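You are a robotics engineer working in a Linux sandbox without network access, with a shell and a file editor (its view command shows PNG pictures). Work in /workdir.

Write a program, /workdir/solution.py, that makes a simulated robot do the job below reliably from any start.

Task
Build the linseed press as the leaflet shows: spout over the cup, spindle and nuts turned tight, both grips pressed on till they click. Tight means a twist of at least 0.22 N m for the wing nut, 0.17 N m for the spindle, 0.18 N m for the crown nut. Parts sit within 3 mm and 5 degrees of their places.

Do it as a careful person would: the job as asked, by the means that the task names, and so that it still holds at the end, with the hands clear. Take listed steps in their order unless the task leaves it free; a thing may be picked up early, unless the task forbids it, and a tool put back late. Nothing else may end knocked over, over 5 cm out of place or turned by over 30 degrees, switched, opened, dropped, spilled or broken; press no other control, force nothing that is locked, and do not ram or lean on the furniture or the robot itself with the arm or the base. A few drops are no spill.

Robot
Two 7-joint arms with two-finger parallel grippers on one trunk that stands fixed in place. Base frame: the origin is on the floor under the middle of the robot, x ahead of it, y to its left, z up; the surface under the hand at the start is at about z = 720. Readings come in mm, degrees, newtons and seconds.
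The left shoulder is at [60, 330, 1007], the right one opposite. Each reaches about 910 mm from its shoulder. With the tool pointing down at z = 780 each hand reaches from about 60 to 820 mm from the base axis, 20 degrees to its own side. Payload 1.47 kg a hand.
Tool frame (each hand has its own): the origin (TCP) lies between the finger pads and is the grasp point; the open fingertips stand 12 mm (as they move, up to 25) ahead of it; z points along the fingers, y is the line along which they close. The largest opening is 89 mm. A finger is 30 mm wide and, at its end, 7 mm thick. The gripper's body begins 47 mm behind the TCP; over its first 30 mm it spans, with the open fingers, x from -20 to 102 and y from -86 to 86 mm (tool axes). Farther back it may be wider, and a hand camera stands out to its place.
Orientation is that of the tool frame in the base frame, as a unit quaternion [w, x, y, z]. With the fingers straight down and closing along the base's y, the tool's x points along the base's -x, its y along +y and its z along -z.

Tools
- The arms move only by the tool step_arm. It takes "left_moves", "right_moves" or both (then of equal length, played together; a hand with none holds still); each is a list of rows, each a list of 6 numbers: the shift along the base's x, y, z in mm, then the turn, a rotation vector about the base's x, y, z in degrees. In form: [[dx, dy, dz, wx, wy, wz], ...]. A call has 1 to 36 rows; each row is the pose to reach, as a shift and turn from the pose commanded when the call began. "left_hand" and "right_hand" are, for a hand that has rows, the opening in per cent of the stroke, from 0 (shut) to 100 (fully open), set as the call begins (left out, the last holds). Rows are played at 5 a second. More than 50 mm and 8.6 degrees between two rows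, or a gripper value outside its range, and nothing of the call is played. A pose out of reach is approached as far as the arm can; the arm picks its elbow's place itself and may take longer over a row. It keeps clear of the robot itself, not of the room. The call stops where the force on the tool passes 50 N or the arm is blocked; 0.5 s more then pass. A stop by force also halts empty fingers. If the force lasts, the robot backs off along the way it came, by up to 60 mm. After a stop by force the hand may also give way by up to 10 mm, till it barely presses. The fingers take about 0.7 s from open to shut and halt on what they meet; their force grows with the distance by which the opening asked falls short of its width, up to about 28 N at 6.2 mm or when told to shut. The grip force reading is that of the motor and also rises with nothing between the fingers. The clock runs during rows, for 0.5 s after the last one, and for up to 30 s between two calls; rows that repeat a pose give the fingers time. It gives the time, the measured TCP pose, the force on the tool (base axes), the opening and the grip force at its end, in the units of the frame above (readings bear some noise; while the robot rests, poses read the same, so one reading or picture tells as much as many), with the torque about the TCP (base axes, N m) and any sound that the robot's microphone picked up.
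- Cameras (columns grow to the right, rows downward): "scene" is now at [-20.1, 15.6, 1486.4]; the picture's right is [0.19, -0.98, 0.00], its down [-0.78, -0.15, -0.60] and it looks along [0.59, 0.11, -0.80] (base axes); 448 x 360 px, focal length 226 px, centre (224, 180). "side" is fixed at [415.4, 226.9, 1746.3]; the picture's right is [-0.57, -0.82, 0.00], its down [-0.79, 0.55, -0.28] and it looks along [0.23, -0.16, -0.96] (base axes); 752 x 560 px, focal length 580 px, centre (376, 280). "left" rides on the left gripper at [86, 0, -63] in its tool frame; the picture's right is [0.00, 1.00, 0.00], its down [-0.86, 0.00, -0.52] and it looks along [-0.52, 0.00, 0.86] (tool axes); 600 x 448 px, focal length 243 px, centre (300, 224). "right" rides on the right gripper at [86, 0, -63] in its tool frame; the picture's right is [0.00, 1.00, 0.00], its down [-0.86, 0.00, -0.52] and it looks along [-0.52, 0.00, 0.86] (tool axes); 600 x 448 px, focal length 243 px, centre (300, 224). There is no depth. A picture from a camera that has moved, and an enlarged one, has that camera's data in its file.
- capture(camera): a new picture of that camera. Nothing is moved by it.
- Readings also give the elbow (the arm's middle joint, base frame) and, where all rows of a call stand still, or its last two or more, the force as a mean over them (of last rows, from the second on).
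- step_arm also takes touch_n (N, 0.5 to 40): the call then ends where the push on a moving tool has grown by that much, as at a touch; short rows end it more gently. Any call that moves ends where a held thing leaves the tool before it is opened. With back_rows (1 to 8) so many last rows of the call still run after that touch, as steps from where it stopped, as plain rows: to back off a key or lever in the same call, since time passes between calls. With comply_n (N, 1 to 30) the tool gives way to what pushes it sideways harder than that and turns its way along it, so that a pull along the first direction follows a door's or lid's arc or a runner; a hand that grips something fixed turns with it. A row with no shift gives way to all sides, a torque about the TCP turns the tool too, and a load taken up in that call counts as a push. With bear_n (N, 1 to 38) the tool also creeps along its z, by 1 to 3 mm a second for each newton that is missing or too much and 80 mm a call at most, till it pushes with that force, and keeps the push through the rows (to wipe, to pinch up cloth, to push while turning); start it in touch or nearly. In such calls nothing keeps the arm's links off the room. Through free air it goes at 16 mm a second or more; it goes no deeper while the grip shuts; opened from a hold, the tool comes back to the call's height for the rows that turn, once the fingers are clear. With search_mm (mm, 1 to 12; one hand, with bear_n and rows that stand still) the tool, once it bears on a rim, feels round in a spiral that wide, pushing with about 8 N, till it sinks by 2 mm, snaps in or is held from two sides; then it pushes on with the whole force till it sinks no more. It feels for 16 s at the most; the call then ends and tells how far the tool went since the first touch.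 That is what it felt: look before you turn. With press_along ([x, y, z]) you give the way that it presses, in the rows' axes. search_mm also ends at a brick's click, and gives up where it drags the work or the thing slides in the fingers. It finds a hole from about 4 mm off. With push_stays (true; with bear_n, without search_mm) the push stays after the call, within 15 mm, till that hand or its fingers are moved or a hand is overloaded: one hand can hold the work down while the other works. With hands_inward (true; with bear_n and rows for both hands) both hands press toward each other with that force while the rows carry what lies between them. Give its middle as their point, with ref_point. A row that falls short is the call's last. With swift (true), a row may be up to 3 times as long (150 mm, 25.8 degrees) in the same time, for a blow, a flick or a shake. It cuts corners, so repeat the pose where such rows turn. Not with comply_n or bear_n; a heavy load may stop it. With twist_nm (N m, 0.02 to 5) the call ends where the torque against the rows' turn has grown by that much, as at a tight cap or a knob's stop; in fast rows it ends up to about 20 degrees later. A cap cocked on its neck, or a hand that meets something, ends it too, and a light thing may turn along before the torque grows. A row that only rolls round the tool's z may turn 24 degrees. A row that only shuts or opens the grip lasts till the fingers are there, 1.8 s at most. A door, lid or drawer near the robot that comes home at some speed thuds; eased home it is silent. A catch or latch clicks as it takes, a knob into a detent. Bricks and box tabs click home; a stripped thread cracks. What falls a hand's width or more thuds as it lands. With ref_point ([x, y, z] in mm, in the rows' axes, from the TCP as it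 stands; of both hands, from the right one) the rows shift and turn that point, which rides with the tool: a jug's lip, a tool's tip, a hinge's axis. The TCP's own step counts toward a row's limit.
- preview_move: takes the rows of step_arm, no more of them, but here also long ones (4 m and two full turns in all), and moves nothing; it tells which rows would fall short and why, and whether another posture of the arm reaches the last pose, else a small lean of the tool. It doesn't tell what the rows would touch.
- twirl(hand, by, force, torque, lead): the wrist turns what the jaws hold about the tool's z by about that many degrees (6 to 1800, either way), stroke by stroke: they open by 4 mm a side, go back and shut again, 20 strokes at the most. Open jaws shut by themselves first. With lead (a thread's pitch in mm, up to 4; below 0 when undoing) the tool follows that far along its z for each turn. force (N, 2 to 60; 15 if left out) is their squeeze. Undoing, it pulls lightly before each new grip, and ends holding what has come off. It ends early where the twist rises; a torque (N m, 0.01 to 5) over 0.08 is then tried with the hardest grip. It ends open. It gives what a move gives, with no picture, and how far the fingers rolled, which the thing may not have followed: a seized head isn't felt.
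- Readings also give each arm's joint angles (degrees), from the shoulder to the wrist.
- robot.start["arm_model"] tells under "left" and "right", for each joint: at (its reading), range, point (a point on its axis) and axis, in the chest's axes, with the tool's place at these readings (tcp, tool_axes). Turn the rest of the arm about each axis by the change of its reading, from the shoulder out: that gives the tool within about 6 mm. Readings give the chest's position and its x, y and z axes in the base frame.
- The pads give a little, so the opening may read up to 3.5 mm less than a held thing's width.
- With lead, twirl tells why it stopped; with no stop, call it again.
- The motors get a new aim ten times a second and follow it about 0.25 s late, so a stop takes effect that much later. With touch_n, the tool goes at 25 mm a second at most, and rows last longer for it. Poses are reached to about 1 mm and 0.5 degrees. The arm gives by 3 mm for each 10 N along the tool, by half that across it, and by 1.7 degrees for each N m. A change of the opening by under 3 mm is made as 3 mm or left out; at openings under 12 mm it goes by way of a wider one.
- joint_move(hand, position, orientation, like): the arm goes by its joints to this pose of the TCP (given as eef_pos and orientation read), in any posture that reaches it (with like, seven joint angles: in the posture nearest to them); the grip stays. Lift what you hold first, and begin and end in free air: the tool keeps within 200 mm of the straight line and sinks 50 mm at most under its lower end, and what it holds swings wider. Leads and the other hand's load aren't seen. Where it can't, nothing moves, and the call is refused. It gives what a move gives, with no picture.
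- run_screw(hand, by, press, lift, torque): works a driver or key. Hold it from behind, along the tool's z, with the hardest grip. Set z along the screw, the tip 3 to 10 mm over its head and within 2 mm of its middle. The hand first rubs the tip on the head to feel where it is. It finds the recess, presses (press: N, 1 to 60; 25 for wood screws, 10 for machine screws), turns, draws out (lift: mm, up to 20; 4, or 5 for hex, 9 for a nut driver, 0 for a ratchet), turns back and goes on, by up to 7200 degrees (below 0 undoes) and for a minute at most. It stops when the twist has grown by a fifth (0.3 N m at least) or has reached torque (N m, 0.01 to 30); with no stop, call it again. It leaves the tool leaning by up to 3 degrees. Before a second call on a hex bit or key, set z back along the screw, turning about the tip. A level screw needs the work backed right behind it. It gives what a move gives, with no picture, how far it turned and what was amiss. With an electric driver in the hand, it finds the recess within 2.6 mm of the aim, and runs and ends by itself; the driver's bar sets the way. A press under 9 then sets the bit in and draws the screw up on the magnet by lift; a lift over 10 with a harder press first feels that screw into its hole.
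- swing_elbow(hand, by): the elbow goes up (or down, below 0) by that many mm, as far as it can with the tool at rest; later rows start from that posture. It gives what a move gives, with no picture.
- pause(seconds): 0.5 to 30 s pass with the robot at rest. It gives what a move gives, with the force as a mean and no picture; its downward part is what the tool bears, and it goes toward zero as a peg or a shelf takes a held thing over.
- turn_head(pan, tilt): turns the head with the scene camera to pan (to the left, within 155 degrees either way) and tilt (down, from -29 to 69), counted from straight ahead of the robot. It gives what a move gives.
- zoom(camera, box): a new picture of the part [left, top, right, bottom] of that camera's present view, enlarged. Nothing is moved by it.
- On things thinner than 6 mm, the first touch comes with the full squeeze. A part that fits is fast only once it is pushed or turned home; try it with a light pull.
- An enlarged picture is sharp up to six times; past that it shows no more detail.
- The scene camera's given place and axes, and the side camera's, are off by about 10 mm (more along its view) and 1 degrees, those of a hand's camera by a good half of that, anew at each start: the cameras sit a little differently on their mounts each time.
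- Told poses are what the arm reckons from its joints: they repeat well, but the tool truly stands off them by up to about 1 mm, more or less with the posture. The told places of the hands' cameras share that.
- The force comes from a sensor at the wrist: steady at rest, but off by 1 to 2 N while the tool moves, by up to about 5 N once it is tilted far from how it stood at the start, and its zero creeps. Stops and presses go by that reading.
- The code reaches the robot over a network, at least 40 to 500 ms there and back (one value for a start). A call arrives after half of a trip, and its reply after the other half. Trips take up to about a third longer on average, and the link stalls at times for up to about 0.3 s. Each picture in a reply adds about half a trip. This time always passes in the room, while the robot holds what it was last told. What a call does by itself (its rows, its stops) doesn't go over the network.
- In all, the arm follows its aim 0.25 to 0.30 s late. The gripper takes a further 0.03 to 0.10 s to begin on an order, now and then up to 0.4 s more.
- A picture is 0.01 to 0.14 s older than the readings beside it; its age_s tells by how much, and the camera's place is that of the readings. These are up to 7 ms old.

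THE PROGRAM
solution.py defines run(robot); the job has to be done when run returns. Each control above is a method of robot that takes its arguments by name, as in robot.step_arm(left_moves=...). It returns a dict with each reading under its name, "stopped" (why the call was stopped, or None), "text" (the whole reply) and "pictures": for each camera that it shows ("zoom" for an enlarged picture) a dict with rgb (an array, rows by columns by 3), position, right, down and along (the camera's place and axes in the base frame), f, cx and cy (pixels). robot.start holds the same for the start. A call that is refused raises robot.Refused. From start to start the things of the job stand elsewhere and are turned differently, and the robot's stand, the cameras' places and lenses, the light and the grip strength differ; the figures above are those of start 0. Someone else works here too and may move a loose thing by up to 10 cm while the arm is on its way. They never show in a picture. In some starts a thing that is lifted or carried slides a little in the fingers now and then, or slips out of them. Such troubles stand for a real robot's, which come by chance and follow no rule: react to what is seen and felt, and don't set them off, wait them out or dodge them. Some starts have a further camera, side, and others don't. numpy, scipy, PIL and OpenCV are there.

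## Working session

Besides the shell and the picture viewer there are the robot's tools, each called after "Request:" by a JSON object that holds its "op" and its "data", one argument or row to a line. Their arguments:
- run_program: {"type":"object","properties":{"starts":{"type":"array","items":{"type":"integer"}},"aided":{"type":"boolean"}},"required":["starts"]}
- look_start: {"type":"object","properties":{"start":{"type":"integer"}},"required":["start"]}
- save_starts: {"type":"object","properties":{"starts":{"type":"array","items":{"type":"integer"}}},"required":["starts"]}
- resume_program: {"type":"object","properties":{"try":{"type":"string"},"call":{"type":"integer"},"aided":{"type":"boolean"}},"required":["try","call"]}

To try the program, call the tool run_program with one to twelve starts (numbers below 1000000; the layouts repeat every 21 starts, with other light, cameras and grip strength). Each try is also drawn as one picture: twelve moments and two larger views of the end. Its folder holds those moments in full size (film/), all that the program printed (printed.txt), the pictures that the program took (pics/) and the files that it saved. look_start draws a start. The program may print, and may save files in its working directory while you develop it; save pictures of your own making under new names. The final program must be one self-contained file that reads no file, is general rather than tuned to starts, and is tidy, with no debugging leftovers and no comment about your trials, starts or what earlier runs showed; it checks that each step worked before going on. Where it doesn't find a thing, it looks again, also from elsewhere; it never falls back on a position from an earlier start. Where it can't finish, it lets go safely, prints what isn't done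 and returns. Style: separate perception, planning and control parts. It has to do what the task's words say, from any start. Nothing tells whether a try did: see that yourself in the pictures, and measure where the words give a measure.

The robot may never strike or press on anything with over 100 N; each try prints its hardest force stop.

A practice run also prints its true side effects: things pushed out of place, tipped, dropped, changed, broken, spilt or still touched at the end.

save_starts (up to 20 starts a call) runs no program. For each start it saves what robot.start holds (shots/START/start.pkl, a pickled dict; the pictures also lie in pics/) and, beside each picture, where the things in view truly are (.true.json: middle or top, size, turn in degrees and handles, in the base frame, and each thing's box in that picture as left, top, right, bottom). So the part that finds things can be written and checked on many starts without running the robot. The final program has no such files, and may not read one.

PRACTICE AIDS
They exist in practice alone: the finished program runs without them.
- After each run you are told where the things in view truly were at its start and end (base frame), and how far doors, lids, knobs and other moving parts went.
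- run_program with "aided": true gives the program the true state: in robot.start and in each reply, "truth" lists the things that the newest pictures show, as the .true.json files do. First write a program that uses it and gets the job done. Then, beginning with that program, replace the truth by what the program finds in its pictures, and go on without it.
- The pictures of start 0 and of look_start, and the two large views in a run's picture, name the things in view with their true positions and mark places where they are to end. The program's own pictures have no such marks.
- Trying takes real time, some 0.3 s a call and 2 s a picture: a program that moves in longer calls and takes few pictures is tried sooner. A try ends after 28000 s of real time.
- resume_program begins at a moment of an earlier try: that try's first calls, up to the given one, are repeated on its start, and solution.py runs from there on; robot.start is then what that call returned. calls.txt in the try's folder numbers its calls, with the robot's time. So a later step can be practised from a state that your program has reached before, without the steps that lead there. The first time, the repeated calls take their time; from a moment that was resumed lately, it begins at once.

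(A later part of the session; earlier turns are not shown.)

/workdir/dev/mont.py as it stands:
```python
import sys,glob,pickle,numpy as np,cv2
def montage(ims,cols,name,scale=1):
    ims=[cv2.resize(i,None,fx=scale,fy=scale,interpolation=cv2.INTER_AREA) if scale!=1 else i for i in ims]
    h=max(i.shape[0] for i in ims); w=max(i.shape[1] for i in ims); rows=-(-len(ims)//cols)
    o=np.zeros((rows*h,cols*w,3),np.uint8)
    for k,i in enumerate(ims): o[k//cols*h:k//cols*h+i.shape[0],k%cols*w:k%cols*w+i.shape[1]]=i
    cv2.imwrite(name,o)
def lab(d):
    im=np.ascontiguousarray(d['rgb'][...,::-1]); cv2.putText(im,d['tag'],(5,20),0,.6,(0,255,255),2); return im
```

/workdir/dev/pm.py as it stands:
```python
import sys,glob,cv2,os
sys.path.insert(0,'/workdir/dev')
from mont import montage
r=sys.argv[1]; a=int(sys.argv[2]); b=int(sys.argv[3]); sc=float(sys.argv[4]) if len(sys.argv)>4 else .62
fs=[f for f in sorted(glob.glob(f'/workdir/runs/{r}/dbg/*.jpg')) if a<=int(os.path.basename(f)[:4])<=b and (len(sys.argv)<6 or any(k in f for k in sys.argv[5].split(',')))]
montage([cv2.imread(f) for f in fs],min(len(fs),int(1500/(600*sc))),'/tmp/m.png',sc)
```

Request:
{"op": "run_program", "data": {
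  "starts": [61,70,69,53,63,65,71,54,57,58,59,60],
  "aided": true
}}

```text
start 61: the program ran to its end; ended at 1405 s after 867 calls; force stops 0; side effects: none; picture: runs/040_start61/film.png
truly, at the start (base frame, mm): press base middle [515.0, -58.0, 811.0], turned -93.0 degrees; catch cup middle [317.0, 194.0, 736.0], turned 148.0 degrees; drip pan middle [693.0, 111.0, 729.0], turned 113.0 degrees; drain plate middle [316.0, 283.0, 726.0], turned -163.0 degrees; cage ring middle [467.0, 129.0, 731.0], turned -135.0 degrees; cage ring middle [480.0, 228.0, 731.0], turned 100.0 degrees; cage ring middle [563.0, 168.0, 731.0], turned -7.0 degrees; linseed puck middle [741.0, -72.0, 732.0], turned -151.0 degrees; press piston middle [670.0, -60.0, 738.0], turned -13.0 degrees; crosshead middle [593.0, -258.0, 732.0], turned -95.0 degrees; pillar middle [715.0, -229.0, 794.0], turned -104.0 degrees; thick washer middle [368.0, -275.0, 723.0], turned -126.0 degrees; pillar middle [686.0, -346.0, 794.0], turned -104.0 degrees; thick washer middle [689.0, -138.0, 723.0], turned -15.0 degrees; turning bar middle [495.0, -247.0, 734.0], turned -70.0 degrees; wing nut middle [854.0, -180.0, 730.0], turned 101.0 degrees
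truly, at the end (base frame, mm): press base middle [515.0, -58.0, 811.0], turned -93.0 degrees; catch cup middle [461.0, -56.0, 751.0], turned 100.0 degrees; drip pan middle [529.0, -59.0, 781.0], turned -93.0 degrees; drain plate middle [540.0, -59.0, 782.0], turned 163.0 degrees; cage ring middle [540.0, -59.0, 823.0], turned -153.0 degrees; cage ring middle [539.0, -59.0, 787.0], turned 68.0 degrees; cage ring middle [539.0, -59.0, 805.0], turned -41.0 degrees; linseed puck middle [539.0, -60.0, 800.0], turned -155.0 degrees; press piston middle [539.0, -59.0, 830.0], turned -31.0 degrees; crosshead middle [539.0, -60.0, 872.0], turned -93.0 degrees; pillar middle [537.0, -128.0, 797.0], turned -78.0 degrees; thick washer middle [537.0, -127.0, 881.0], turned -107.0 degrees; pillar middle [543.0, 8.0, 797.0], turned -48.0 degrees; thick washer middle [543.0, 8.0, 881.0], turned 8.0 degrees; turning bar middle [539.0, -60.0, 930.0], turned -47.0 degrees; wing nut middle [536.0, -128.0, 894.0], turned 106.0 degrees
The press is built.
off 0.3 1.0 1.0 0.3 1.2 1.0
done 20 calls 862 cpu 70 wall 3063 ['212:piston is not where']

start 70: the program ran to its end; ended at 1776 s after 927 calls; force stops 0; side effects: none; picture: runs/040_start70/film.png
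truly, at the start (base frame, mm): press base middle [575.0, 43.0, 811.0], turned -88.0 degrees; catch cup middle [405.0, -20.0, 736.0], turned 126.0 degrees; drip pan middle [778.0, 198.0, 729.0], turned 21.0 degrees; drain plate middle [564.0, 205.0, 726.0], turned -153.0 degrees; cage ring middle [522.0, 313.0, 731.0], turned -63.0 degrees; cage ring middle [409.0, 405.0, 731.0], turned 179.0 degrees; cage ring middle [640.0, 279.0, 731.0], turned 99.0 degrees; linseed puck middle [750.0, 24.0, 732.0], turned -18.0 degrees; press piston middle [505.0, -181.0, 738.0], turned 74.0 degrees; crosshead middle [371.0, -272.0, 732.0], turned 103.0 degrees; pillar middle [747.0, -68.0, 794.0], turned -99.0 degrees; thick washer middle [433.0, 66.0, 723.0], turned 179.0 degrees; pillar middle [728.0, -187.0, 794.0], turned -100.0 degrees; thick washer middle [474.0, -108.0, 723.0], turned -27.0 degrees; turning bar middle [597.0, -208.0, 734.0], turned 95.0 degrees; wing nut middle [724.0, -257.0, 730.0], turned 44.0 degrees
truly, at the end (base frame, mm): press base middle [575.0, 43.0, 811.0], turned -88.0 degrees; catch cup middle [521.0, 41.0, 751.0], turned 158.0 degrees; drip pan middle [587.0, 44.0, 781.0], turned -88.0 degrees; drain plate middle [599.0, 44.0, 782.0], turned 179.0 degrees; cage ring middle [599.0, 44.0, 787.0], turned -104.0 degrees; cage ring middle [599.0, 45.0, 805.0], turned 121.0 degrees; cage ring middle [599.0, 44.0, 823.0], turned 56.0 degrees; linseed puck middle [599.0, 45.0, 800.0], turned -47.0 degrees; press piston middle [599.0, 44.0, 830.0], turned 91.0 degrees; crosshead middle [600.0, 44.0, 872.0], turned 92.0 degrees; pillar middle [597.0, 112.0, 797.0], turned -89.0 degrees; thick washer middle [603.0, -23.0, 881.0], turned 167.0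 degrees; pillar middle [602.0, -24.0, 797.0], turned -58.0 degrees; thick washer middle [598.0, 112.0, 881.0], turned -12.0 degrees; turning bar middle [600.0, 44.0, 930.0], turned 74.0 degrees; wing nut middle [602.0, -24.0, 894.0], turned 8.0 degrees
The press is built.
off 1.0 1.0 1.5 1.0 1.5 1.0
done 20 calls 922 cpu 89 wall 3570 ['219:ring is not properly', '602:spindle is not where']

start 69: the program ran to its end; ended at 1891 s after 1022 calls; force stops 0; side effects: none; picture: runs/040_start69/film.png
truly, at the start (base frame, mm): press base middle [600.0, -39.0, 811.0], turned -93.0 degrees; catch cup middle [568.0, 198.0, 736.0], turned 138.0 degrees; drip pan middle [757.0, 150.0, 729.0], turned 30.0 degrees; drain plate middle [492.0, 274.0, 726.0], turned 106.0 degrees; cage ring middle [411.0, 326.0, 731.0], turned -64.0 degrees; cage ring middle [684.0, 305.0, 731.0], turned -79.0 degrees; cage ring middle [786.0, -26.0, 731.0], turned 25.0 degrees; linseed puck middle [713.0, -193.0, 732.0], turned 2.0 degrees; press piston middle [502.0, -328.0, 738.0], turned -14.0 degrees; crosshead middle [916.0, -244.0, 732.0], turned 112.0 degrees; pillar middle [648.0, -193.0, 794.0], turned -91.0 degrees; thick washer middle [565.0, -374.0, 723.0], turned -154.0 degrees; pillar middle [645.0, -313.0, 794.0], turned -91.0 degrees; thick washer middle [477.0, -58.0, 723.0], turned 97.0 degrees; turning bar middle [579.0, -262.0, 734.0], turned -84.0 degrees; wing nut middle [364.0, -40.0, 730.0], turned -142.0 degrees
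truly, at the end (base frame, mm): press base middle [600.0, -39.0, 811.0], turned -94.0 degrees; catch cup middle [547.0, -36.0, 751.0], turned 135.0 degrees; drip pan middle [614.0, -39.0, 781.0], turned -94.0 degrees; drain plate middle [626.0, -40.0, 782.0], turned 86.0 degrees; cage ring middle [626.0, -40.0, 787.0], turned -82.0 degrees; cage ring middle [626.0, -39.0, 805.0], turned -139.0 degrees; cage ring middle [626.0, -39.0, 823.0], turned -35.0 degrees; linseed puck middle [627.0, -39.0, 800.0], turned -107.0 degrees; press piston middle [625.0, -40.0, 830.0], turned 62.0 degrees; crosshead middle [625.0, -40.0, 872.0], turned -94.0 degrees; pillar middle [630.0, 28.0, 797.0], turned -78.0 degrees; thick washer middle [622.0, -108.0, 881.0], turned -108.0 degrees; pillar middle [621.0, -108.0, 797.0], turned -64.0 degrees; thick washer middle [629.0, 27.0, 881.0], turned 99.0 degrees; turning bar middle [625.0, -40.0, 930.0], turned -166.0 degrees; wing nut middle [621.0, -108.0, 894.0], turned -172.0 degrees
The press is built.
off 1.3 1.3 2.0 2.0 2.7 0.7
done 20 calls 1015 cpu 156 wall 3647 ['95:plate is not properly', '181:puck slipped out of', '252:piston slipped out of', '429:wing nut slipped out', '454:wing nut slipped out', '615:wing nut slipped out', '912:grip slipped out of']

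start 53: the program ran to its end; ended at 1594 s after 977 calls; force stops 0; side effects: none; picture: runs/040_start53/film.png
truly, at the start (base frame, mm): press base middle [580.0, -19.0, 811.0], turned 170.0 degrees; catch cup middle [756.0, 158.0, 736.0], turned 18.0 degrees; drip pan middle [896.0, -154.0, 729.0], turned -86.0 degrees; drain plate middle [382.0, 105.0, 726.0], turned 96.0 degrees; cage ring middle [615.0, 331.0, 731.0], turned -94.0 degrees; cage ring middle [754.0, -88.0, 731.0], turned 153.0 degrees; cage ring middle [701.0, 247.0, 731.0], turned 86.0 degrees; linseed puck middle [530.0, 197.0, 732.0], turned -173.0 degrees; press piston middle [418.0, -250.0, 738.0], turned 67.0 degrees; crosshead middle [652.0, -217.0, 732.0], turned -84.0 degrees; pillar middle [738.0, -231.0, 794.0], turned -96.0 degrees; thick washer middle [629.0, -378.0, 723.0], turned -36.0 degrees; pillar middle [727.0, -350.0, 794.0], turned -96.0 degrees; thick washer middle [511.0, -217.0, 723.0], turned 21.0 degrees; turning bar middle [343.0, -364.0, 734.0], turned 107.0 degrees; wing nut middle [916.0, -259.0, 730.0], turned 133.0 degrees
truly, at the end (base frame, mm): press base middle [580.0, -19.0, 811.0], turned 170.0 degrees; catch cup middle [589.0, 34.0, 751.0], turned -22.0 degrees; drip pan middle [577.0, -32.0, 781.0], turned 170.0 degrees; drain plate middle [575.0, -43.0, 782.0], turned 85.0 degrees; cage ring middle [576.0, -44.0, 787.0], turned -132.0 degrees; cage ring middle [576.0, -45.0, 823.0], turned 174.0 degrees; cage ring middle [576.0, -45.0, 805.0], turned 48.0 degrees; linseed puck middle [576.0, -43.0, 800.0], turned -180.0 degrees; press piston middle [576.0, -45.0, 830.0], turned 86.0 degrees; crosshead middle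 [576.0, -43.0, 872.0], turned -10.0 degrees; pillar middle [509.0, -32.0, 797.0], turned -69.0 degrees; thick washer middle [509.0, -32.0, 881.0], turned -54.0 degrees; pillar middle [642.0, -56.0, 797.0], turned -69.0 degrees; thick washer middle [642.0, -56.0, 881.0], turned 20.0 degrees; turning bar middle [576.0, -43.0, 930.0], turned -79.0 degrees; wing nut middle [509.0, -32.0, 894.0], turned 59.0 degrees
The press is built.
off 0.9 0.5 1.4 1.4 0.7 1.4
done 20 calls 973 cpu 213 wall 3536 ['190:puck slipped out of', '347:fingers met something beside']

start 63: the program ran to its end; ended at 1511 s after 854 calls; force stops 0; side effects: none; picture: runs/040_start63/film.png
truly, at the start (base frame, mm): press base middle [603.0, 36.0, 811.0], turned -90.0 degrees; catch cup middle [485.0, 421.0, 736.0], turned 159.0 degrees; drip pan middle [717.0, 446.0, 729.0], turned 99.0 degrees; drain plate middle [526.0, 345.0, 726.0], turned 82.0 degrees; cage ring middle [651.0, 297.0, 731.0], turned -98.0 degrees; cage ring middle [774.0, 86.0, 731.0], turned -46.0 degrees; cage ring middle [765.0, 173.0, 731.0], turned -89.0 degrees; linseed puck middle [771.0, 0.0, 732.0], turned -164.0 degrees; press piston middle [819.0, -68.0, 738.0], turned 173.0 degrees; crosshead middle [665.0, -177.0, 732.0], turned -90.0 degrees; pillar middle [727.0, -110.0, 794.0], turned -90.0 degrees; thick washer middle [463.0, -198.0, 723.0], turned 54.0 degrees; pillar middle [727.0, -230.0, 794.0], turned -90.0 degrees; thick washer middle [485.0, -59.0, 723.0], turned 74.0 degrees; turning bar middle [377.0, 82.0, 734.0], turned 39.0 degrees; wing nut middle [422.0, -39.0, 730.0], turned 55.0 degrees
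truly, at the end (base frame, mm): press base middle [603.0, 36.0, 811.0], turned -90.0 degrees; catch cup middle [549.0, 37.0, 751.0], turned 129.0 degrees; drip pan middle [617.0, 36.0, 781.0], turned -90.0 degrees; drain plate middle [628.0, 36.0, 782.0], turned 68.0 degrees; cage ring middle [628.0, 36.0, 787.0], turned -142.0 degrees; cage ring middle [627.0, 37.0, 823.0], turned -60.0 degrees; cage ring middle [628.0, 37.0, 805.0], turned -104.0 degrees; linseed puck middle [629.0, 36.0, 800.0], turned -134.0 degrees; press piston middle [628.0, 37.0, 830.0], turned 158.0 degrees; crosshead middle [628.0, 36.0, 872.0], turned -90.0 degrees; pillar middle [628.0, -32.0, 797.0], turned -88.0 degrees; thick washer middle [628.0, -32.0, 881.0], turned 31.0 degrees; pillar middle [628.0, 104.0, 797.0], turned -45.0 degrees; thick washer middle [628.0, 105.0, 881.0], turned 120.0 degrees; turning bar middle [627.0, 36.0, 930.0], turned 19.0 degrees; wing nut middle [628.0, -32.0, 894.0], turned 7.0 degrees
The press is built.
off 0.0 0.0 1.0 1.4 1.0 1.0
done 20 calls 853 cpu 160 wall 3337 ['71:pan is not where']

start 65: the program ran to its end; ended at 1573 s after 921 calls; force stops 0; side effects: none; picture: runs/040_start65/film.png
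truly, at the start (base frame, mm): press base middle [620.0, 23.0, 811.0], turned -88.0 degrees; catch cup middle [397.0, -22.0, 736.0], turned 139.0 degrees; drip pan middle [575.0, 204.0, 729.0], turned -125.0 degrees; drain plate middle [509.0, 385.0, 726.0], turned 171.0 degrees; cage ring middle [724.0, 203.0, 731.0], turned 148.0 degrees; cage ring middle [618.0, 345.0, 731.0], turned 165.0 degrees; cage ring middle [440.0, 156.0, 731.0], turned 53.0 degrees; linseed puck middle [771.0, 0.0, 732.0], turned 88.0 degrees; press piston middle [532.0, -167.0, 738.0], turned -97.0 degrees; crosshead middle [616.0, -233.0, 732.0], turned -95.0 degrees; pillar middle [709.0, -139.0, 794.0], turned -89.0 degrees; thick washer middle [519.0, -260.0, 723.0], turned -101.0 degrees; pillar middle [711.0, -259.0, 794.0], turned -89.0 degrees; thick washer middle [427.0, -154.0, 723.0], turned -87.0 degrees; turning bar middle [867.0, -228.0, 734.0], turned -160.0 degrees; wing nut middle [306.0, -128.0, 730.0], turned -34.0 degrees
truly, at the end (base frame, mm): press base middle [620.0, 23.0, 811.0], turned -88.0 degrees; catch cup middle [566.0, 21.0, 751.0], turned 111.0 degrees; drip pan middle [633.0, 23.0, 781.0], turned -88.0 degrees; drain plate middle [645.0, 24.0, 782.0], turned 129.0 degrees; cage ring middle [644.0, 24.0, 805.0], turned 120.0 degrees; cage ring middle [646.0, 24.0, 787.0], turned 123.0 degrees; cage ring middle [645.0, 24.0, 823.0], turned 41.0 degrees; linseed puck middle [645.0, 24.0, 800.0], turned 104.0 degrees; press piston middle [645.0, 23.0, 830.0], turned -80.0 degrees; crosshead middle [645.0, 24.0, 872.0], turned -88.0 degrees; pillar middle [642.0, 92.0, 797.0], turned -57.0 degrees; thick washer middle [647.0, -44.0, 881.0], turned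 -103.0 degrees; pillar middle [647.0, -45.0, 797.0], turned -59.0 degrees; thick washer middle [642.0, 92.0, 881.0], turned -58.0 degrees; turning bar middle [645.0, 24.0, 930.0], turned -105.0 degrees; wing nut middle [642.0, 92.0, 894.0], turned -50.0 degrees
The press is built.
off 0.1 1.0 1.0 0.1 0.1 0.9
done 20 calls 917 cpu 106 wall 3432 []

start 71: the program ran to its end; ended at 1580 s after 819 calls; force stops 0; side effects: none; picture: runs/040_start71/film.png
truly, at the start (base frame, mm): press base middle [545.0, 106.0, 811.0], turned -89.0 degrees; catch cup middle [683.0, 338.0, 736.0], turned 6.0 degrees; drip pan middle [720.0, 233.0, 729.0], turned 105.0 degrees; drain plate middle [311.0, 102.0, 726.0], turned 12.0 degrees; cage ring middle [697.0, 96.0, 731.0], turned -9.0 degrees; cage ring middle [450.0, 305.0, 731.0], turned 102.0 degrees; cage ring middle [575.0, 337.0, 731.0], turned 102.0 degrees; linseed puck middle [533.0, 432.0, 732.0], turned 25.0 degrees; press piston middle [731.0, 2.0, 738.0], turned 97.0 degrees; crosshead middle [749.0, -175.0, 732.0], turned 88.0 degrees; pillar middle [677.0, -110.0, 794.0], turned -90.0 degrees; thick washer middle [354.0, -209.0, 723.0], turned -84.0 degrees; pillar middle [677.0, -230.0, 794.0], turned -90.0 degrees; thick washer middle [324.0, -90.0, 723.0], turned 164.0 degrees; turning bar middle [547.0, -144.0, 734.0], turned -85.0 degrees; wing nut middle [607.0, -78.0, 730.0], turned 113.0 degrees
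truly, at the end (base frame, mm): press base middle [545.0, 107.0, 811.0], turned -89.0 degrees; catch cup middle [492.0, 106.0, 751.0], turned -8.0 degrees; drip pan middle [559.0, 106.0, 781.0], turned -89.0 degrees; drain plate middle [571.0, 106.0, 782.0], turned -3.0 degrees; cage ring middle [573.0, 105.0, 823.0], turned -28.0 degrees; cage ring middle [573.0, 105.0, 805.0], turned 54.0 degrees; cage ring middle [572.0, 106.0, 787.0], turned 57.0 degrees; linseed puck middle [573.0, 104.0, 800.0], turned -39.0 degrees; press piston middle [572.0, 104.0, 830.0], turned 81.0 degrees; crosshead middle [570.0, 107.0, 872.0], turned 91.0 degrees; pillar middle [569.0, 175.0, 797.0], turned -58.0 degrees; thick washer middle [569.0, 175.0, 881.0], turned -38.0 degrees; pillar middle [573.0, 39.0, 797.0], turned -57.0 degrees; thick washer middle [573.0, 39.0, 881.0], turned -165.0 degrees; turning bar middle [570.0, 107.0, 930.0], turned -39.0 degrees; wing nut middle [569.0, 175.0, 894.0], turned 143.0 degrees
The press is built.
off 1.8 2.5 3.9 3.9 4.6 4.0
done 20 calls 815 cpu 65 wall 3343 []

start 54: the program ran to its end; ended at 1619 s after 904 calls; force stops 0; side effects: none; picture: runs/040_start54/film.png
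truly, at the start (base frame, mm): press base middle [704.0, -152.0, 811.0], turned -175.0 degrees; catch cup middle [462.0, 69.0, 736.0], turned -151.0 degrees; drip pan middle [722.0, 60.0, 729.0], turned -142.0 degrees; drain plate middle [360.0, 151.0, 726.0], turned -49.0 degrees; cage ring middle [365.0, -85.0, 731.0], turned 73.0 degrees; cage ring middle [756.0, 249.0, 731.0], turned 57.0 degrees; cage ring middle [479.0, -97.0, 731.0], turned -88.0 degrees; linseed puck middle [527.0, -1.0, 732.0], turned 80.0 degrees; press piston middle [371.0, -280.0, 738.0], turned -65.0 degrees; crosshead middle [653.0, -403.0, 732.0], turned -90.0 degrees; pillar middle [721.0, -336.0, 794.0], turned -91.0 degrees; thick washer middle [450.0, -436.0, 723.0], turned -84.0 degrees; pillar middle [719.0, -456.0, 794.0], turned -91.0 degrees; thick washer middle [479.0, -173.0, 723.0], turned -165.0 degrees; turning bar middle [570.0, -398.0, 734.0], turned 88.0 degrees; wing nut middle [508.0, -311.0, 730.0], turned -166.0 degrees
truly, at the end (base frame, mm): press base middle [666.0, -170.0, 811.0], turned 178.0 degrees; catch cup middle [669.0, -117.0, 751.0], turned -123.0 degrees; drip pan middle [667.0, -184.0, 781.0], turned 178.0 degrees; drain plate middle [667.0, -195.0, 782.0], turned -82.0 degrees; cage ring middle [669.0, -195.0, 805.0], turned 53.0 degrees; cage ring middle [668.0, -195.0, 823.0], turned -31.0 degrees; cage ring middle [667.0, -195.0, 787.0], turned -97.0 degrees; linseed puck middle [668.0, -194.0, 800.0], turned 75.0 degrees; press piston middle [668.0, -195.0, 830.0], turned -66.0 degrees; crosshead middle [666.0, -195.0, 872.0], turned -2.0 degrees; pillar middle [733.0, -197.0, 797.0], turned -93.0 degrees; thick washer middle [734.0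, -197.0, 881.0], turned -56.0 degrees; pillar middle [598.0, -193.0, 797.0], turned -77.0 degrees; thick washer middle [598.0, -193.0, 881.0], turned -167.0 degrees; turning bar middle [666.0, -195.0, 930.0], turned -87.0 degrees; wing nut middle [734.0, -198.0, 894.0], turned 174.0 degrees
The press is built.
off 1.9 1.9 3.9 2.9 3.0 2.9
done 20 calls 897 cpu 79 wall 3600 ['165:puck is not properly']

start 57: the program ran to its end; ended at 1460 s after 912 calls; force stops 0; side effects: none; picture: runs/040_start57/film.png
truly, at the start (base frame, mm): press base middle [584.0, -45.0, 811.0], turned -89.0 degrees; catch cup middle [578.0, 149.0, 736.0], turned -10.0 degrees; drip pan middle [731.0, 155.0, 729.0], turned -36.0 degrees; drain plate middle [387.0, 102.0, 726.0], turned -16.0 degrees; cage ring middle [433.0, -3.0, 731.0], turned 8.0 degrees; cage ring middle [584.0, 253.0, 731.0], turned 47.0 degrees; cage ring middle [726.0, 311.0, 731.0], turned 75.0 degrees; linseed puck middle [772.0, -78.0, 732.0], turned 151.0 degrees; press piston middle [358.0, -298.0, 738.0], turned -173.0 degrees; crosshead middle [366.0, -145.0, 732.0], turned -112.0 degrees; pillar middle [710.0, -215.0, 794.0], turned -80.0 degrees; thick washer middle [638.0, -331.0, 723.0], turned -102.0 degrees; pillar middle [730.0, -334.0, 794.0], turned -80.0 degrees; thick washer middle [469.0, -117.0, 723.0], turned -173.0 degrees; turning bar middle [565.0, -253.0, 734.0], turned 7.0 degrees; wing nut middle [804.0, -194.0, 730.0], turned 82.0 degrees
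truly, at the end (base frame, mm): press base middle [584.0, -45.0, 811.0], turned -89.0 degrees; catch cup middle [530.0, -47.0, 751.0], turned -13.0 degrees; drip pan middle [597.0, -45.0, 781.0], turned -90.0 degrees; drain plate middle [609.0, -45.0, 782.0], turned -32.0 degrees; cage ring middle [609.0, -45.0, 787.0], turned 10.0 degrees; cage ring middle [608.0, -44.0, 805.0], turned 10.0 degrees; cage ring middle [608.0, -44.0, 823.0], turned 9.0 degrees; linseed puck middle [608.0, -44.0, 800.0], turned -171.0 degrees; press piston middle [608.0, -44.0, 830.0], turned -139.0 degrees; crosshead middle [609.0, -45.0, 872.0], turned -89.0 degrees; pillar middle [608.0, 23.0, 797.0], turned -59.0 degrees; thick washer middle [608.0, 24.0, 881.0], turned -70.0 degrees; pillar middle [610.0, -113.0, 797.0], turned -74.0 degrees; thick washer middle [610.0, -113.0, 881.0], turned 173.0 degrees; turning bar middle [609.0, -45.0, 930.0], turned 42.0 degrees; wing nut middle [610.0, -113.0, 894.0], turned 85.0 degrees
The press is built.
off 0.4 0.4 1.1 1.1 1.1 1.1
done 20 calls 908 cpu 76 wall 3201 ['121:ring slipped out of', '175:puck is not properly']

start 58: the program ran to its end; ended at 1597 s after 835 calls; force stops 0; side effects: none; picture: runs/040_start58/film.png
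truly, at the start (base frame, mm): press base middle [537.0, -5.0, 811.0], turned -90.0 degrees; catch cup middle [404.0, 127.0, 736.0], turned 137.0 degrees; drip pan middle [722.0, 116.0, 729.0], turned -173.0 degrees; drain plate middle [413.0, 371.0, 726.0], turned 165.0 degrees; cage ring middle [513.0, 255.0, 731.0], turned 179.0 degrees; cage ring middle [612.0, 236.0, 731.0], turned -82.0 degrees; cage ring middle [643.0, 362.0, 731.0], turned 112.0 degrees; linseed puck middle [344.0, -41.0, 732.0], turned -99.0 degrees; press piston middle [516.0, -260.0, 738.0], turned 44.0 degrees; crosshead middle [397.0, -157.0, 732.0], turned 165.0 degrees; pillar middle [663.0, -154.0, 794.0], turned -102.0 degrees; thick washer middle [417.0, -71.0, 723.0], turned -46.0 degrees; pillar middle [637.0, -271.0, 794.0], turned -102.0 degrees; thick washer middle [297.0, -304.0, 723.0], turned 5.0 degrees; turning bar middle [743.0, -93.0, 734.0], turned 100.0 degrees; wing nut middle [764.0, -249.0, 730.0], turned 140.0 degrees
truly, at the end (base frame, mm): press base middle [537.0, -5.0, 811.0], turned -90.0 degrees; catch cup middle [483.0, -5.0, 751.0], turned 152.0 degrees; drip pan middle [551.0, -5.0, 781.0], turned -90.0 degrees; drain plate middle [563.0, -4.0, 782.0], turned 124.0 degrees; cage ring middle [563.0, -3.0, 823.0], turned 139.0 degrees; cage ring middle [563.0, -3.0, 805.0], turned -117.0 degrees; cage ring middle [563.0, -4.0, 787.0], turned 64.0 degrees; linseed puck middle [564.0, -4.0, 800.0], turned -99.0 degrees; press piston middle [563.0, -4.0, 830.0], turned 84.0 degrees; crosshead middle [562.0, -4.0, 872.0], turned 90.0 degrees; pillar middle [562.0, 63.0, 797.0], turned -89.0 degrees; thick washer middle [562.0, 63.0, 881.0], turned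 -31.0 degrees; pillar middle [562.0, -73.0, 797.0], turned -89.0 degrees; thick washer middle [561.0, -73.0, 881.0], turned 29.0 degrees; turning bar middle [562.0, -5.0, 930.0], turned 19.0 degrees; wing nut middle [562.0, 63.0, 894.0], turned -157.0 degrees
The press is built.
off 1.4 1.4 2.2 2.2 2.2 1.4
done 20 calls 834 cpu 62 wall 3499 ['215:piston slipped out of', '671:place for bar is']

start 59: the program ran to its end; ended at 1643 s after 865 calls; force stops 0; side effects: none; picture: runs/040_start59/film.png
truly, at the start (base frame, mm): press base middle [600.0, -55.0, 811.0], turned 174.0 degrees; catch cup middle [738.0, 244.0, 736.0], turned -47.0 degrees; drip pan middle [735.0, 124.0, 729.0], turned -38.0 degrees; drain plate middle [342.0, 235.0, 726.0], turned 62.0 degrees; cage ring middle [595.0, 260.0, 731.0], turned -31.0 degrees; cage ring middle [771.0, -36.0, 731.0], turned -55.0 degrees; cage ring middle [734.0, 336.0, 731.0], turned 148.0 degrees; linseed puck middle [450.0, 242.0, 732.0], turned 28.0 degrees; press piston middle [430.0, -138.0, 738.0], turned 113.0 degrees; crosshead middle [616.0, -296.0, 732.0], turned -107.0 degrees; pillar middle [736.0, -202.0, 794.0], turned -99.0 degrees; thick washer middle [861.0, -130.0, 723.0], turned -24.0 degrees; pillar middle [717.0, -320.0, 794.0], turned -99.0 degrees; thick washer middle [839.0, -375.0, 723.0], turned -132.0 degrees; turning bar middle [920.0, -277.0, 734.0], turned 110.0 degrees; wing nut middle [822.0, -220.0, 730.0], turned -98.0 degrees
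truly, at the end (base frame, mm): press base middle [600.0, -55.0, 811.0], turned 174.0 degrees; catch cup middle [606.0, -2.0, 751.0], turned -99.0 degrees; drip pan middle [599.0, -68.0, 781.0], turned 174.0 degrees; drain plate middle [597.0, -80.0, 782.0], turned 40.0 degrees; cage ring middle [597.0, -79.0, 805.0], turned -53.0 degrees; cage ring middle [597.0, -79.0, 823.0], turned -122.0 degrees; cage ring middle [597.0, -79.0, 787.0], turned 112.0 degrees; linseed puck middle [598.0, -80.0, 800.0], turned 7.0 degrees; press piston middle [597.0, -80.0, 830.0], turned 105.0 degrees; crosshead middle [598.0, -80.0, 872.0], turned 173.0 degrees; pillar middle [665.0, -87.0, 797.0], turned -80.0 degrees; thick washer middle [530.0, -72.0, 881.0], turned -22.0 degrees; pillar middle [530.0, -72.0, 797.0], turned -80.0 degrees; thick washer middle [665.0, -88.0, 881.0], turned -110.0 degrees; turning bar middle [598.0, -80.0, 930.0], turned -164.0 degrees; wing nut middle [529.0, -72.0, 894.0], turned -84.0 degrees
The press is built.
off 0.4 0.9 0.9 0.9 0.6 0.4
done 20 calls 860 cpu 74 wall 3534 []

start 60: the program ran to its end; ended at 1452 s after 879 calls; force stops 0; side effects: none; picture: runs/040_start60/film.png
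truly, at the start (base frame, mm): press base middle [613.0, -1.0, 811.0], turned -89.0 degrees; catch cup middle [508.0, 377.0, 736.0], turned -135.0 degrees; drip pan middle [765.0, 229.0, 729.0], turned -175.0 degrees; drain plate middle [757.0, 112.0, 726.0], turned 93.0 degrees; cage ring middle [429.0, 232.0, 731.0], turned -39.0 degrees; cage ring middle [537.0, 158.0, 731.0], turned 90.0 degrees; cage ring middle [764.0, -53.0, 731.0], turned -82.0 degrees; linseed puck middle [760.0, 347.0, 732.0], turned -135.0 degrees; press piston middle [446.0, -201.0, 738.0], turned 112.0 degrees; crosshead middle [661.0, -210.0, 732.0], turned -89.0 degrees; pillar middle [725.0, -169.0, 794.0], turned -85.0 degrees; thick washer middle [427.0, 27.0, 723.0], turned 91.0 degrees; pillar middle [735.0, -289.0, 794.0], turned -85.0 degrees; thick washer middle [417.0, -52.0, 723.0], turned 152.0 degrees; turning bar middle [545.0, -280.0, 734.0], turned 57.0 degrees; wing nut middle [842.0, -137.0, 730.0], turned 31.0 degrees
truly, at the end (base frame, mm): press base middle [613.0, -1.0, 811.0], turned -89.0 degrees; catch cup middle [560.0, -2.0, 751.0], turned -148.0 degrees; drip pan middle [627.0, 0.0, 781.0], turned -89.0 degrees; drain plate middle [639.0, -1.0, 782.0], turned 74.0 degrees; cage ring middle [639.0, -1.0, 787.0], turned -69.0 degrees; cage ring middle [639.0, 0.0, 805.0], turned 82.0 degrees; cage ring middle [639.0, 0.0, 823.0], turned -45.0 degrees; linseed puck middle [640.0, -1.0, 800.0], turned 153.0 degrees; press piston middle [638.0, 0.0, 830.0], turned 132.0 degrees; crosshead middle [639.0, 0.0, 872.0], turned -89.0 degrees; pillar middle [638.0, 67.0, 797.0], turned -69.0 degrees; thick washer middle [640.0, -69.0, 881.0], turned 76.0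 degrees; pillar middle [640.0, -69.0, 797.0], turned -59.0 degrees; thick washer middle [637.0, 67.0, 881.0], turned 151.0 degrees; turning bar middle [639.0, 0.0, 930.0], turned 65.0 degrees; wing nut middle [640.0, -69.0, 894.0], turned 10.0 degrees
The press is built.
off 1.1 1.1 1.2 1.2 2.1 0.6
done 20 calls 879 cpu 75 wall 3258 ['109:plate is not where']
```

```bash
cd /workdir; N=90 W=170 ./lg 040_start71 0 250 'FIT|STEP|LOWER|CALIB|touch_n: 4'| grep -v "look_at \|look_in_hand" | cut -c1-170
```

```text
[13] CALIBRATE 0.84
[29] CALIBRATE 0.83
[46] =========== STEP 0 cup cpu 19 wall 139
[59] FIT look_at_press base 0.86 n=591 at [570.3 106.9 720.9] d [-0.6 0.4 0.4] w [0. 0. -0.]
[62] FIT line_up base 0.85 n=654 at [570.3 107.1 721.4] d [-0.4 0.5 0.9] w [0. 0. 0.]
[64] 108.1 s l 9x[-0. 0. -13.] {touch_n: 4} -> [492.4 105.1 768.1] F [0.0 -0.4 0.4] w 41.6 [26 22 2 124 -1 34 15] STOP touch; the commanded pose now lies on the rows line
[64] LOWER True 1.1 (short 0.0)
[67] FIT check cup 0.92 n=580 at [491.9 105.3 736.2] d [0.5 -0.2 2.] w [-0.1 -0.1 0.]
[67] =========== STEP 1 pan cpu 29 wall 220
[79] FIT look_at_press base 0.85 n=487 at [570. 106.7 721.1] d [-0.3 -0.4 0.6] w [0. 0. -0.1]
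[82] FIT line_up base 0.84 n=505 at [570.4 106.9 720.9] d [0.2 -0.1 0.4] w [0. 0. 0.1]
[84] 145.9 s l 7x[-0. -0. -9.] {touch_n: 4} -> [570.6 107.0 794.4] F [0.3 -0.4 -1.8] w 82.4 [23 29 0 107 0 43 -110] STOP touch; the commanded pose now lies on the rows li
[84] LOWER True 4.2 (short 2)
[87] FIT check pan 0.82 n=872 at [570.5 106.6 773.9] d [0.1 -0.3 1.8] w [-0.2 0.1 0.]
[87] =========== STEP 2 plate cpu 31 wall 262
[100] FIT look_at_press base 0.79 n=548 at [569.1 106.7 719.3] d [-1.3 -0.5 -1.2] w [0. 0. 0.7]
[103] FIT line_up pan 0.77 n=494 at [570.2 106.1 772.8] d [0.2 -0.7 0.6] w [0. 0. 0.]
[105] 182.9 s r 9x[-0. -0. -13.] {touch_n: 4} -> [570.4 106.4 805.3] F [-0.2 -0.2 -1.4] w 43.5 
[106] 184.4 s r 3x[-0. -0. -3.] {touch_n: 4} -> [570.6 106.2 802.3] F [0.0 -0.2 -1.4] w 43.5 
[106] LOWER True 3.2 (short 3)
[109] FIT check plate 0.91 n=1090 at [570.3 106.3 777.4] d [0.1 0.2 2.2] w [-0.1 0.2 -0.]
[109] =========== STEP 3 ring cpu 32 wall 301
[123] FIT look_at_press base 0.86 n=517 at [570.8 106.6 721.] d [0.8 -0.1 0.5] w [0. 0. -0.3]
[126] FIT line_up plate 0.86 n=536 at [570.5 105.9 777.9] d [0. -0.1 2.7] w [0. 0. 0.]
[128] 226.9 s l 9x[0. 0. -13.] {touch_n: 4} -> [571.4 105.8 814.0] F [-0.5 -0.4 -1.2] w 58.9 
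[129] 228.2 s l 2x[0. 0. -1.5] {touch_n: 4} -> [571.5 105.8 812.6] F [-0.4 -0.5 -1.2] w 58.9 
[129] LOWER True 4.5 (short 4.5)
[132] FIT check ring 0.82 n=1379 at [571.2 105.8 778.6] d [0.7 -0.2 3.4] w [0.1 0.1 0.]
[132] =========== STEP 4 puck cpu 37 wall 352
[150] FIT look_at_press base 0.81 n=434 at [570.1 106.8 720.6] d [-0.2 0.4 0.1] w [0. 0. -0.7]
[153] FIT line_up ring 0.83 n=1115 at [571.5 105.7 778.5] d [1.1 -0.2 3.3] w [0. 0. 0.]
[155] 276.3 s l 9x[0. 0. -13.] {touch_n: 4} -> [570.6 106.9 828.7] F [-1.4 0.1 1.4] w 40.0 
[156] 278.2 s l 5x[0. 0. -6.] {touch_n: 4} -> [570.9 106.8 823.9] F [-0.8 -0.2 2.8] w 40.0 
[156] LOWER True -2.5 (short 0.0)
[159] FIT check puck 0.69 n=424 at [572.2 104. 789.6] d [1.2 -2. 2.4] w [-0.6 -0.4 0.]
[159] =========== STEP 5 ring cpu 38 wall 412
[172] FIT look_at_press base 0.84 n=589 at [570.1 106.7 721.] d [-0.1 -0.1 0.5] w [0. 0. -0.]
[175] FIT line_up ring 0.84 n=989 at [571.9 105.1 778.4] d [1.6 -0.8 3.2] w [0. 0. 0.]
[177] 315.9 s l 9x[0. -0. -13.] {touch_n: 4} -> [571.7 105.3 831.2] F [-0.7 -0.5 -1.3] w 58.9 
[178] 318.9 s l 10x[0. -0. -14.] {touch_n: 4} -> [572.3 105.4 820.6] F [0.0 -0.5 0.3] w 58.9 [22 27 1 106 0 47 -20] STOP touch; the commanded pose now lies on the rows li
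[178] LOWER True -0.3 (short 0.0)
[180] 322.2 s l 6x[-1.66 1.12 0.] {touch_n: 4} -> [570.8 106.2 821.9] F [0.2 -0.5 -1.1] w 58.9 
[183] FIT check ring 0.82 n=1383 at [569.6 106. 796.4] d [-0.9 -0.3 3.3] w [0.1 0.1 0.]
[183] =========== STEP 6 ring cpu 40 wall 468
[197] FIT look_at_press base 0.84 n=505 at [570.4 106.6 721.4] d [0.2 -0.1 0.9] w [0. 0. -0.1]
[200] FIT line_up ring 0.81 n=1123 at [569.6 105.7 796.4] d [-1. -0.5 3.3] w [0. 0. 0.]
[202] 358.5 s l 9x[0. 0. -13.] {touch_n: 4} -> [569.6 106.6 838.4] F [-0.5 -0.4 0.4] w 58.4 [23 25 1 106 0 49 -20] STOP touch; the commanded pose now lies on the rows lin
[202] LOWER True -0.5 (short 0.0)
[204] 361.1 s l 3x[0.43 0.41 0.] {touch_n: 4} -> [569.5 106.7 839.2] F [-0.3 -0.5 -1.3] w 58.4 
[207] FIT check ring 0.77 n=1511 at [569.9 106. 814.6] d [0.3 -0.4 3.6] w [0.2 0.1 -0.]
[207] =========== STEP 7 piston cpu 41 wall 514
[220] FIT look_at_press base 0.87 n=429 at [570.2 106.8 721.] d [-0. 0. 0.5] w [0. 0. -0.]
[223] FIT line_up ring 0.86 n=989 at [569.8 106.1 814.7] d [0.2 -0.4 3.7] w [0. 0. 0.]
[225] 397.0 s l 9x[0. 0. -13.] {touch_n: 4} -> [568.2 107.8 883.8] F [-0.3 -0.5 -2.3] w 23.7 [22 15 1 115 5 41 -25] STOP touch; the commanded pose now lies on the rows li
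[226] LOWER True -3.7 (short 0.0)
[228] 419.0 s l 5x[-1.97 0.32 0.] {touch_n: 4} -> [569.5 106.4 863.0] F [1.2 -1.2 2.6] w 23.7 
[231] FIT check piston 0.86 n=518 at [571.7 104.1 813.8] d [-0.4 0.1 2.6] w [-0.2 -0. -0.]
[231] =========== STEP 8 pillar cpu 42 wall 665
[245] FIT look_at_press base 0.82 n=566 at [570.2 106. 720.] d [-0. -0.8 -0.5] w [0. 0. 0.2]
[248] FIT line_up guide 0.98 n=52 at [569.4 174.6 720.5] d [0.6 0.1 0.] w [0. 0. 0.]
[250] 464.6 s r 9x[-0. 0. -13.] {touch_n: 4} -> [565.3 169.6 1021.8] F [-0.2 -0.2 -2.4] w 19.5 
```

```bash
cd /workdir; N=16 W=420 ./lg 040_start71 222 231; N=8 W=300 ./lg 040_start71 153 159;  grep TRUTH runs/040_start71/log.txt | cut -c1-110 | head -20; python3 dev/pm.py 040_start71 150 232 0.55 line_up,check,look_in
```

```text
[222] FIT look_in_hand piston 0.86 n=449 at [569.7 106.1 853.8] d [-0.1 0.1 0.9] w [-0.2 -0.1 -0.]
[223] FIT line_up ring 0.86 n=989 at [569.8 106.1 814.7] d [0.2 -0.4 3.7] w [0. 0. 0.]
[224] 394.4 s l 5x[0.34 -0.6 -12.17 0.18 0.1 -0.] -> [568.2 108.0 893.8] F [0.0 -0.3 -2.4] w 23.7 
[225] 397.0 s l 9x[0. 0. -13.] {touch_n: 4} -> [568.2 107.8 883.8] F [-0.3 -0.5 -2.3] w 23.7 [22 15 1 115 5 41 -25] STOP touch; the commanded pose now lies on the rows line as far along as the tool got 
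[226] 416.0 s l 2x[0. 0. 0.] {bear_n: 8 search_mm: 3 press_along: [0 0 -1]} -> [571.9 108.3 862.6] F [-1.9 2.9 6.5] M [0.14 0.06 0.02] w 23.7 the left tool went since the first touch: [2.9 1.1 -1.0]
[226] LOWER True -3.7 (short 0.0)
[227] 417.1 s l 1x[0. 0. 2.7] -> [571.6 107.5 863.0] F [-0.2 1.7 2.8] w 23.7 
[228] 419.0 s l 5x[-1.97 0.32 0.] {touch_n: 4} -> [569.5 106.4 863.0] F [1.2 -1.2 2.6] w 23.7 
[229] 422.4 s l 1x[0. 0. 0.] {hand: 40.5} -> [568.3 107.3 863.3] F [-0.2 -0.2 0.2] w 36.0 gf 0.1 
[230] 424.1 s l 4x[-0.1 -0.1 40.] -> [567.7 107.5 900.9] F [-0.2 -0.3 0.1] w 36.0 
[231] FIT check piston 0.86 n=518 at [571.7 104.1 813.8] d [-0.4 0.1 2.6] w [-0.2 -0. -0.]
[231] =========== STEP 8 pillar cpu 42 wall 665
[231] PLAN pillar 2.3s (right 3.5 lean 20 20 tcp [6.0 0.0 127.0] w 20 from [675.0 -110.0 732.0] to [569.0 175.0 734.0] 0 36.0 32.0)
[231] PLAN pillar 2.1s (right 3.6 lean 20 20 tcp [6.0 0.0 127.0] w 20 from [675.0 -230.0 732.0] to [569.0 175.0 734.0] 0 36.0 32.0)
[153] FIT line_up ring 0.83 n=1115 at [571.5 105.7 778.5] d [1.1 -0.2 3.3] w [0. 0. 0.]
[154] 273.6 s l 5x[0.26 1.31 -11.03 -4.46 -2.62 0.] -> [570.8 106.6 841.3] F [-0.5 -0.3 0.0] w 40.0 
[155] 276.3 s l 9x[0. 0. -13.] {touch_n: 4} -> [570.6 106.9 828.7] F [-1.4 0.1 1.4] w 40.0 
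[156] 278.2 s l 5x[0. 0. -6.] {touch_n: 4} -> [570.9 106.8 823.9] F [-0.8 -0.2 2.8] w 40.0 
[156] LOWER True -2.5 (short 0.0)
[157] 279.5 s l 1x[0. 0. 0.] {hand: 60.4} -> [570.8 107.1 821.9] F [-0.6 -0.4 0.3] w 53.6 gf 0.0 
[158] 281.3 s l 4x[0.74 0.76 39.99] -> [571.4 107.8 862.3] F [-0.7 -0.5 -0.1] w 53.6 
[159] FIT check puck 0.69 n=424 at [572.2 104. 789.6] d [1.2 -2. 2.4] w [-0.6 -0.4 0.]
[815] TRUTH catch cup [  0.1 -78.   31. ] [735.0, 767.0] yaw 81 tilt 0
[815] TRUTH drip pan [  1.2 -11.   61. ] [772.0, 790.0] yaw 0 tilt 0
[815] TRUTH drain plate [ 1.5  1.  62. ] [776.0, 788.0] yaw 86 tilt 0
[815] TRUTH cage ring [ 1.5  2.  67. ] [776.0, 798.0] yaw 146 tilt 0
[815] TRUTH cage ring [ 2.5  3.  85. ] [794.0, 816.0] yaw 143 tilt 0
[815] TRUTH cage ring [  2.5   3.  103. ] [812.0, 834.0] yaw 61 tilt 0
[815] TRUTH linseed puck [ 3.5  2.9 80. ] [788.0, 812.0] yaw 50 tilt 0
[815] TRUTH press piston [  3.5   1.9 110. ] [812.0, 848.0] yaw 170 tilt 0
[815] TRUTH crosshead [  0.4  -0.  152. ] [860.0, 884.0] yaw -180 tilt 0
[815] TRUTH pillar [-67.6   0.2  77. ] [735.0, 860.0] yaw 31 tilt 0
[815] TRUTH pillar [68.5  1.8 77. ] [735.0, 860.0] yaw 32 tilt 0
[815] TRUTH thick washer [-67.6   0.2 161. ] [878.0, 884.0] yaw 51 tilt 0
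[815] TRUTH thick washer [ 68.5   1.8 161. ] [878.0, 884.0] yaw -76 tilt 0
[815] TRUTH turning bar [  0.4  -0.  210. ] [916.0, 944.0] yaw 50 tilt 0
[815] TRUTH wing nut [-67.6   0.2 174. ] [884.0, 904.0] yaw -128 tilt 0
```

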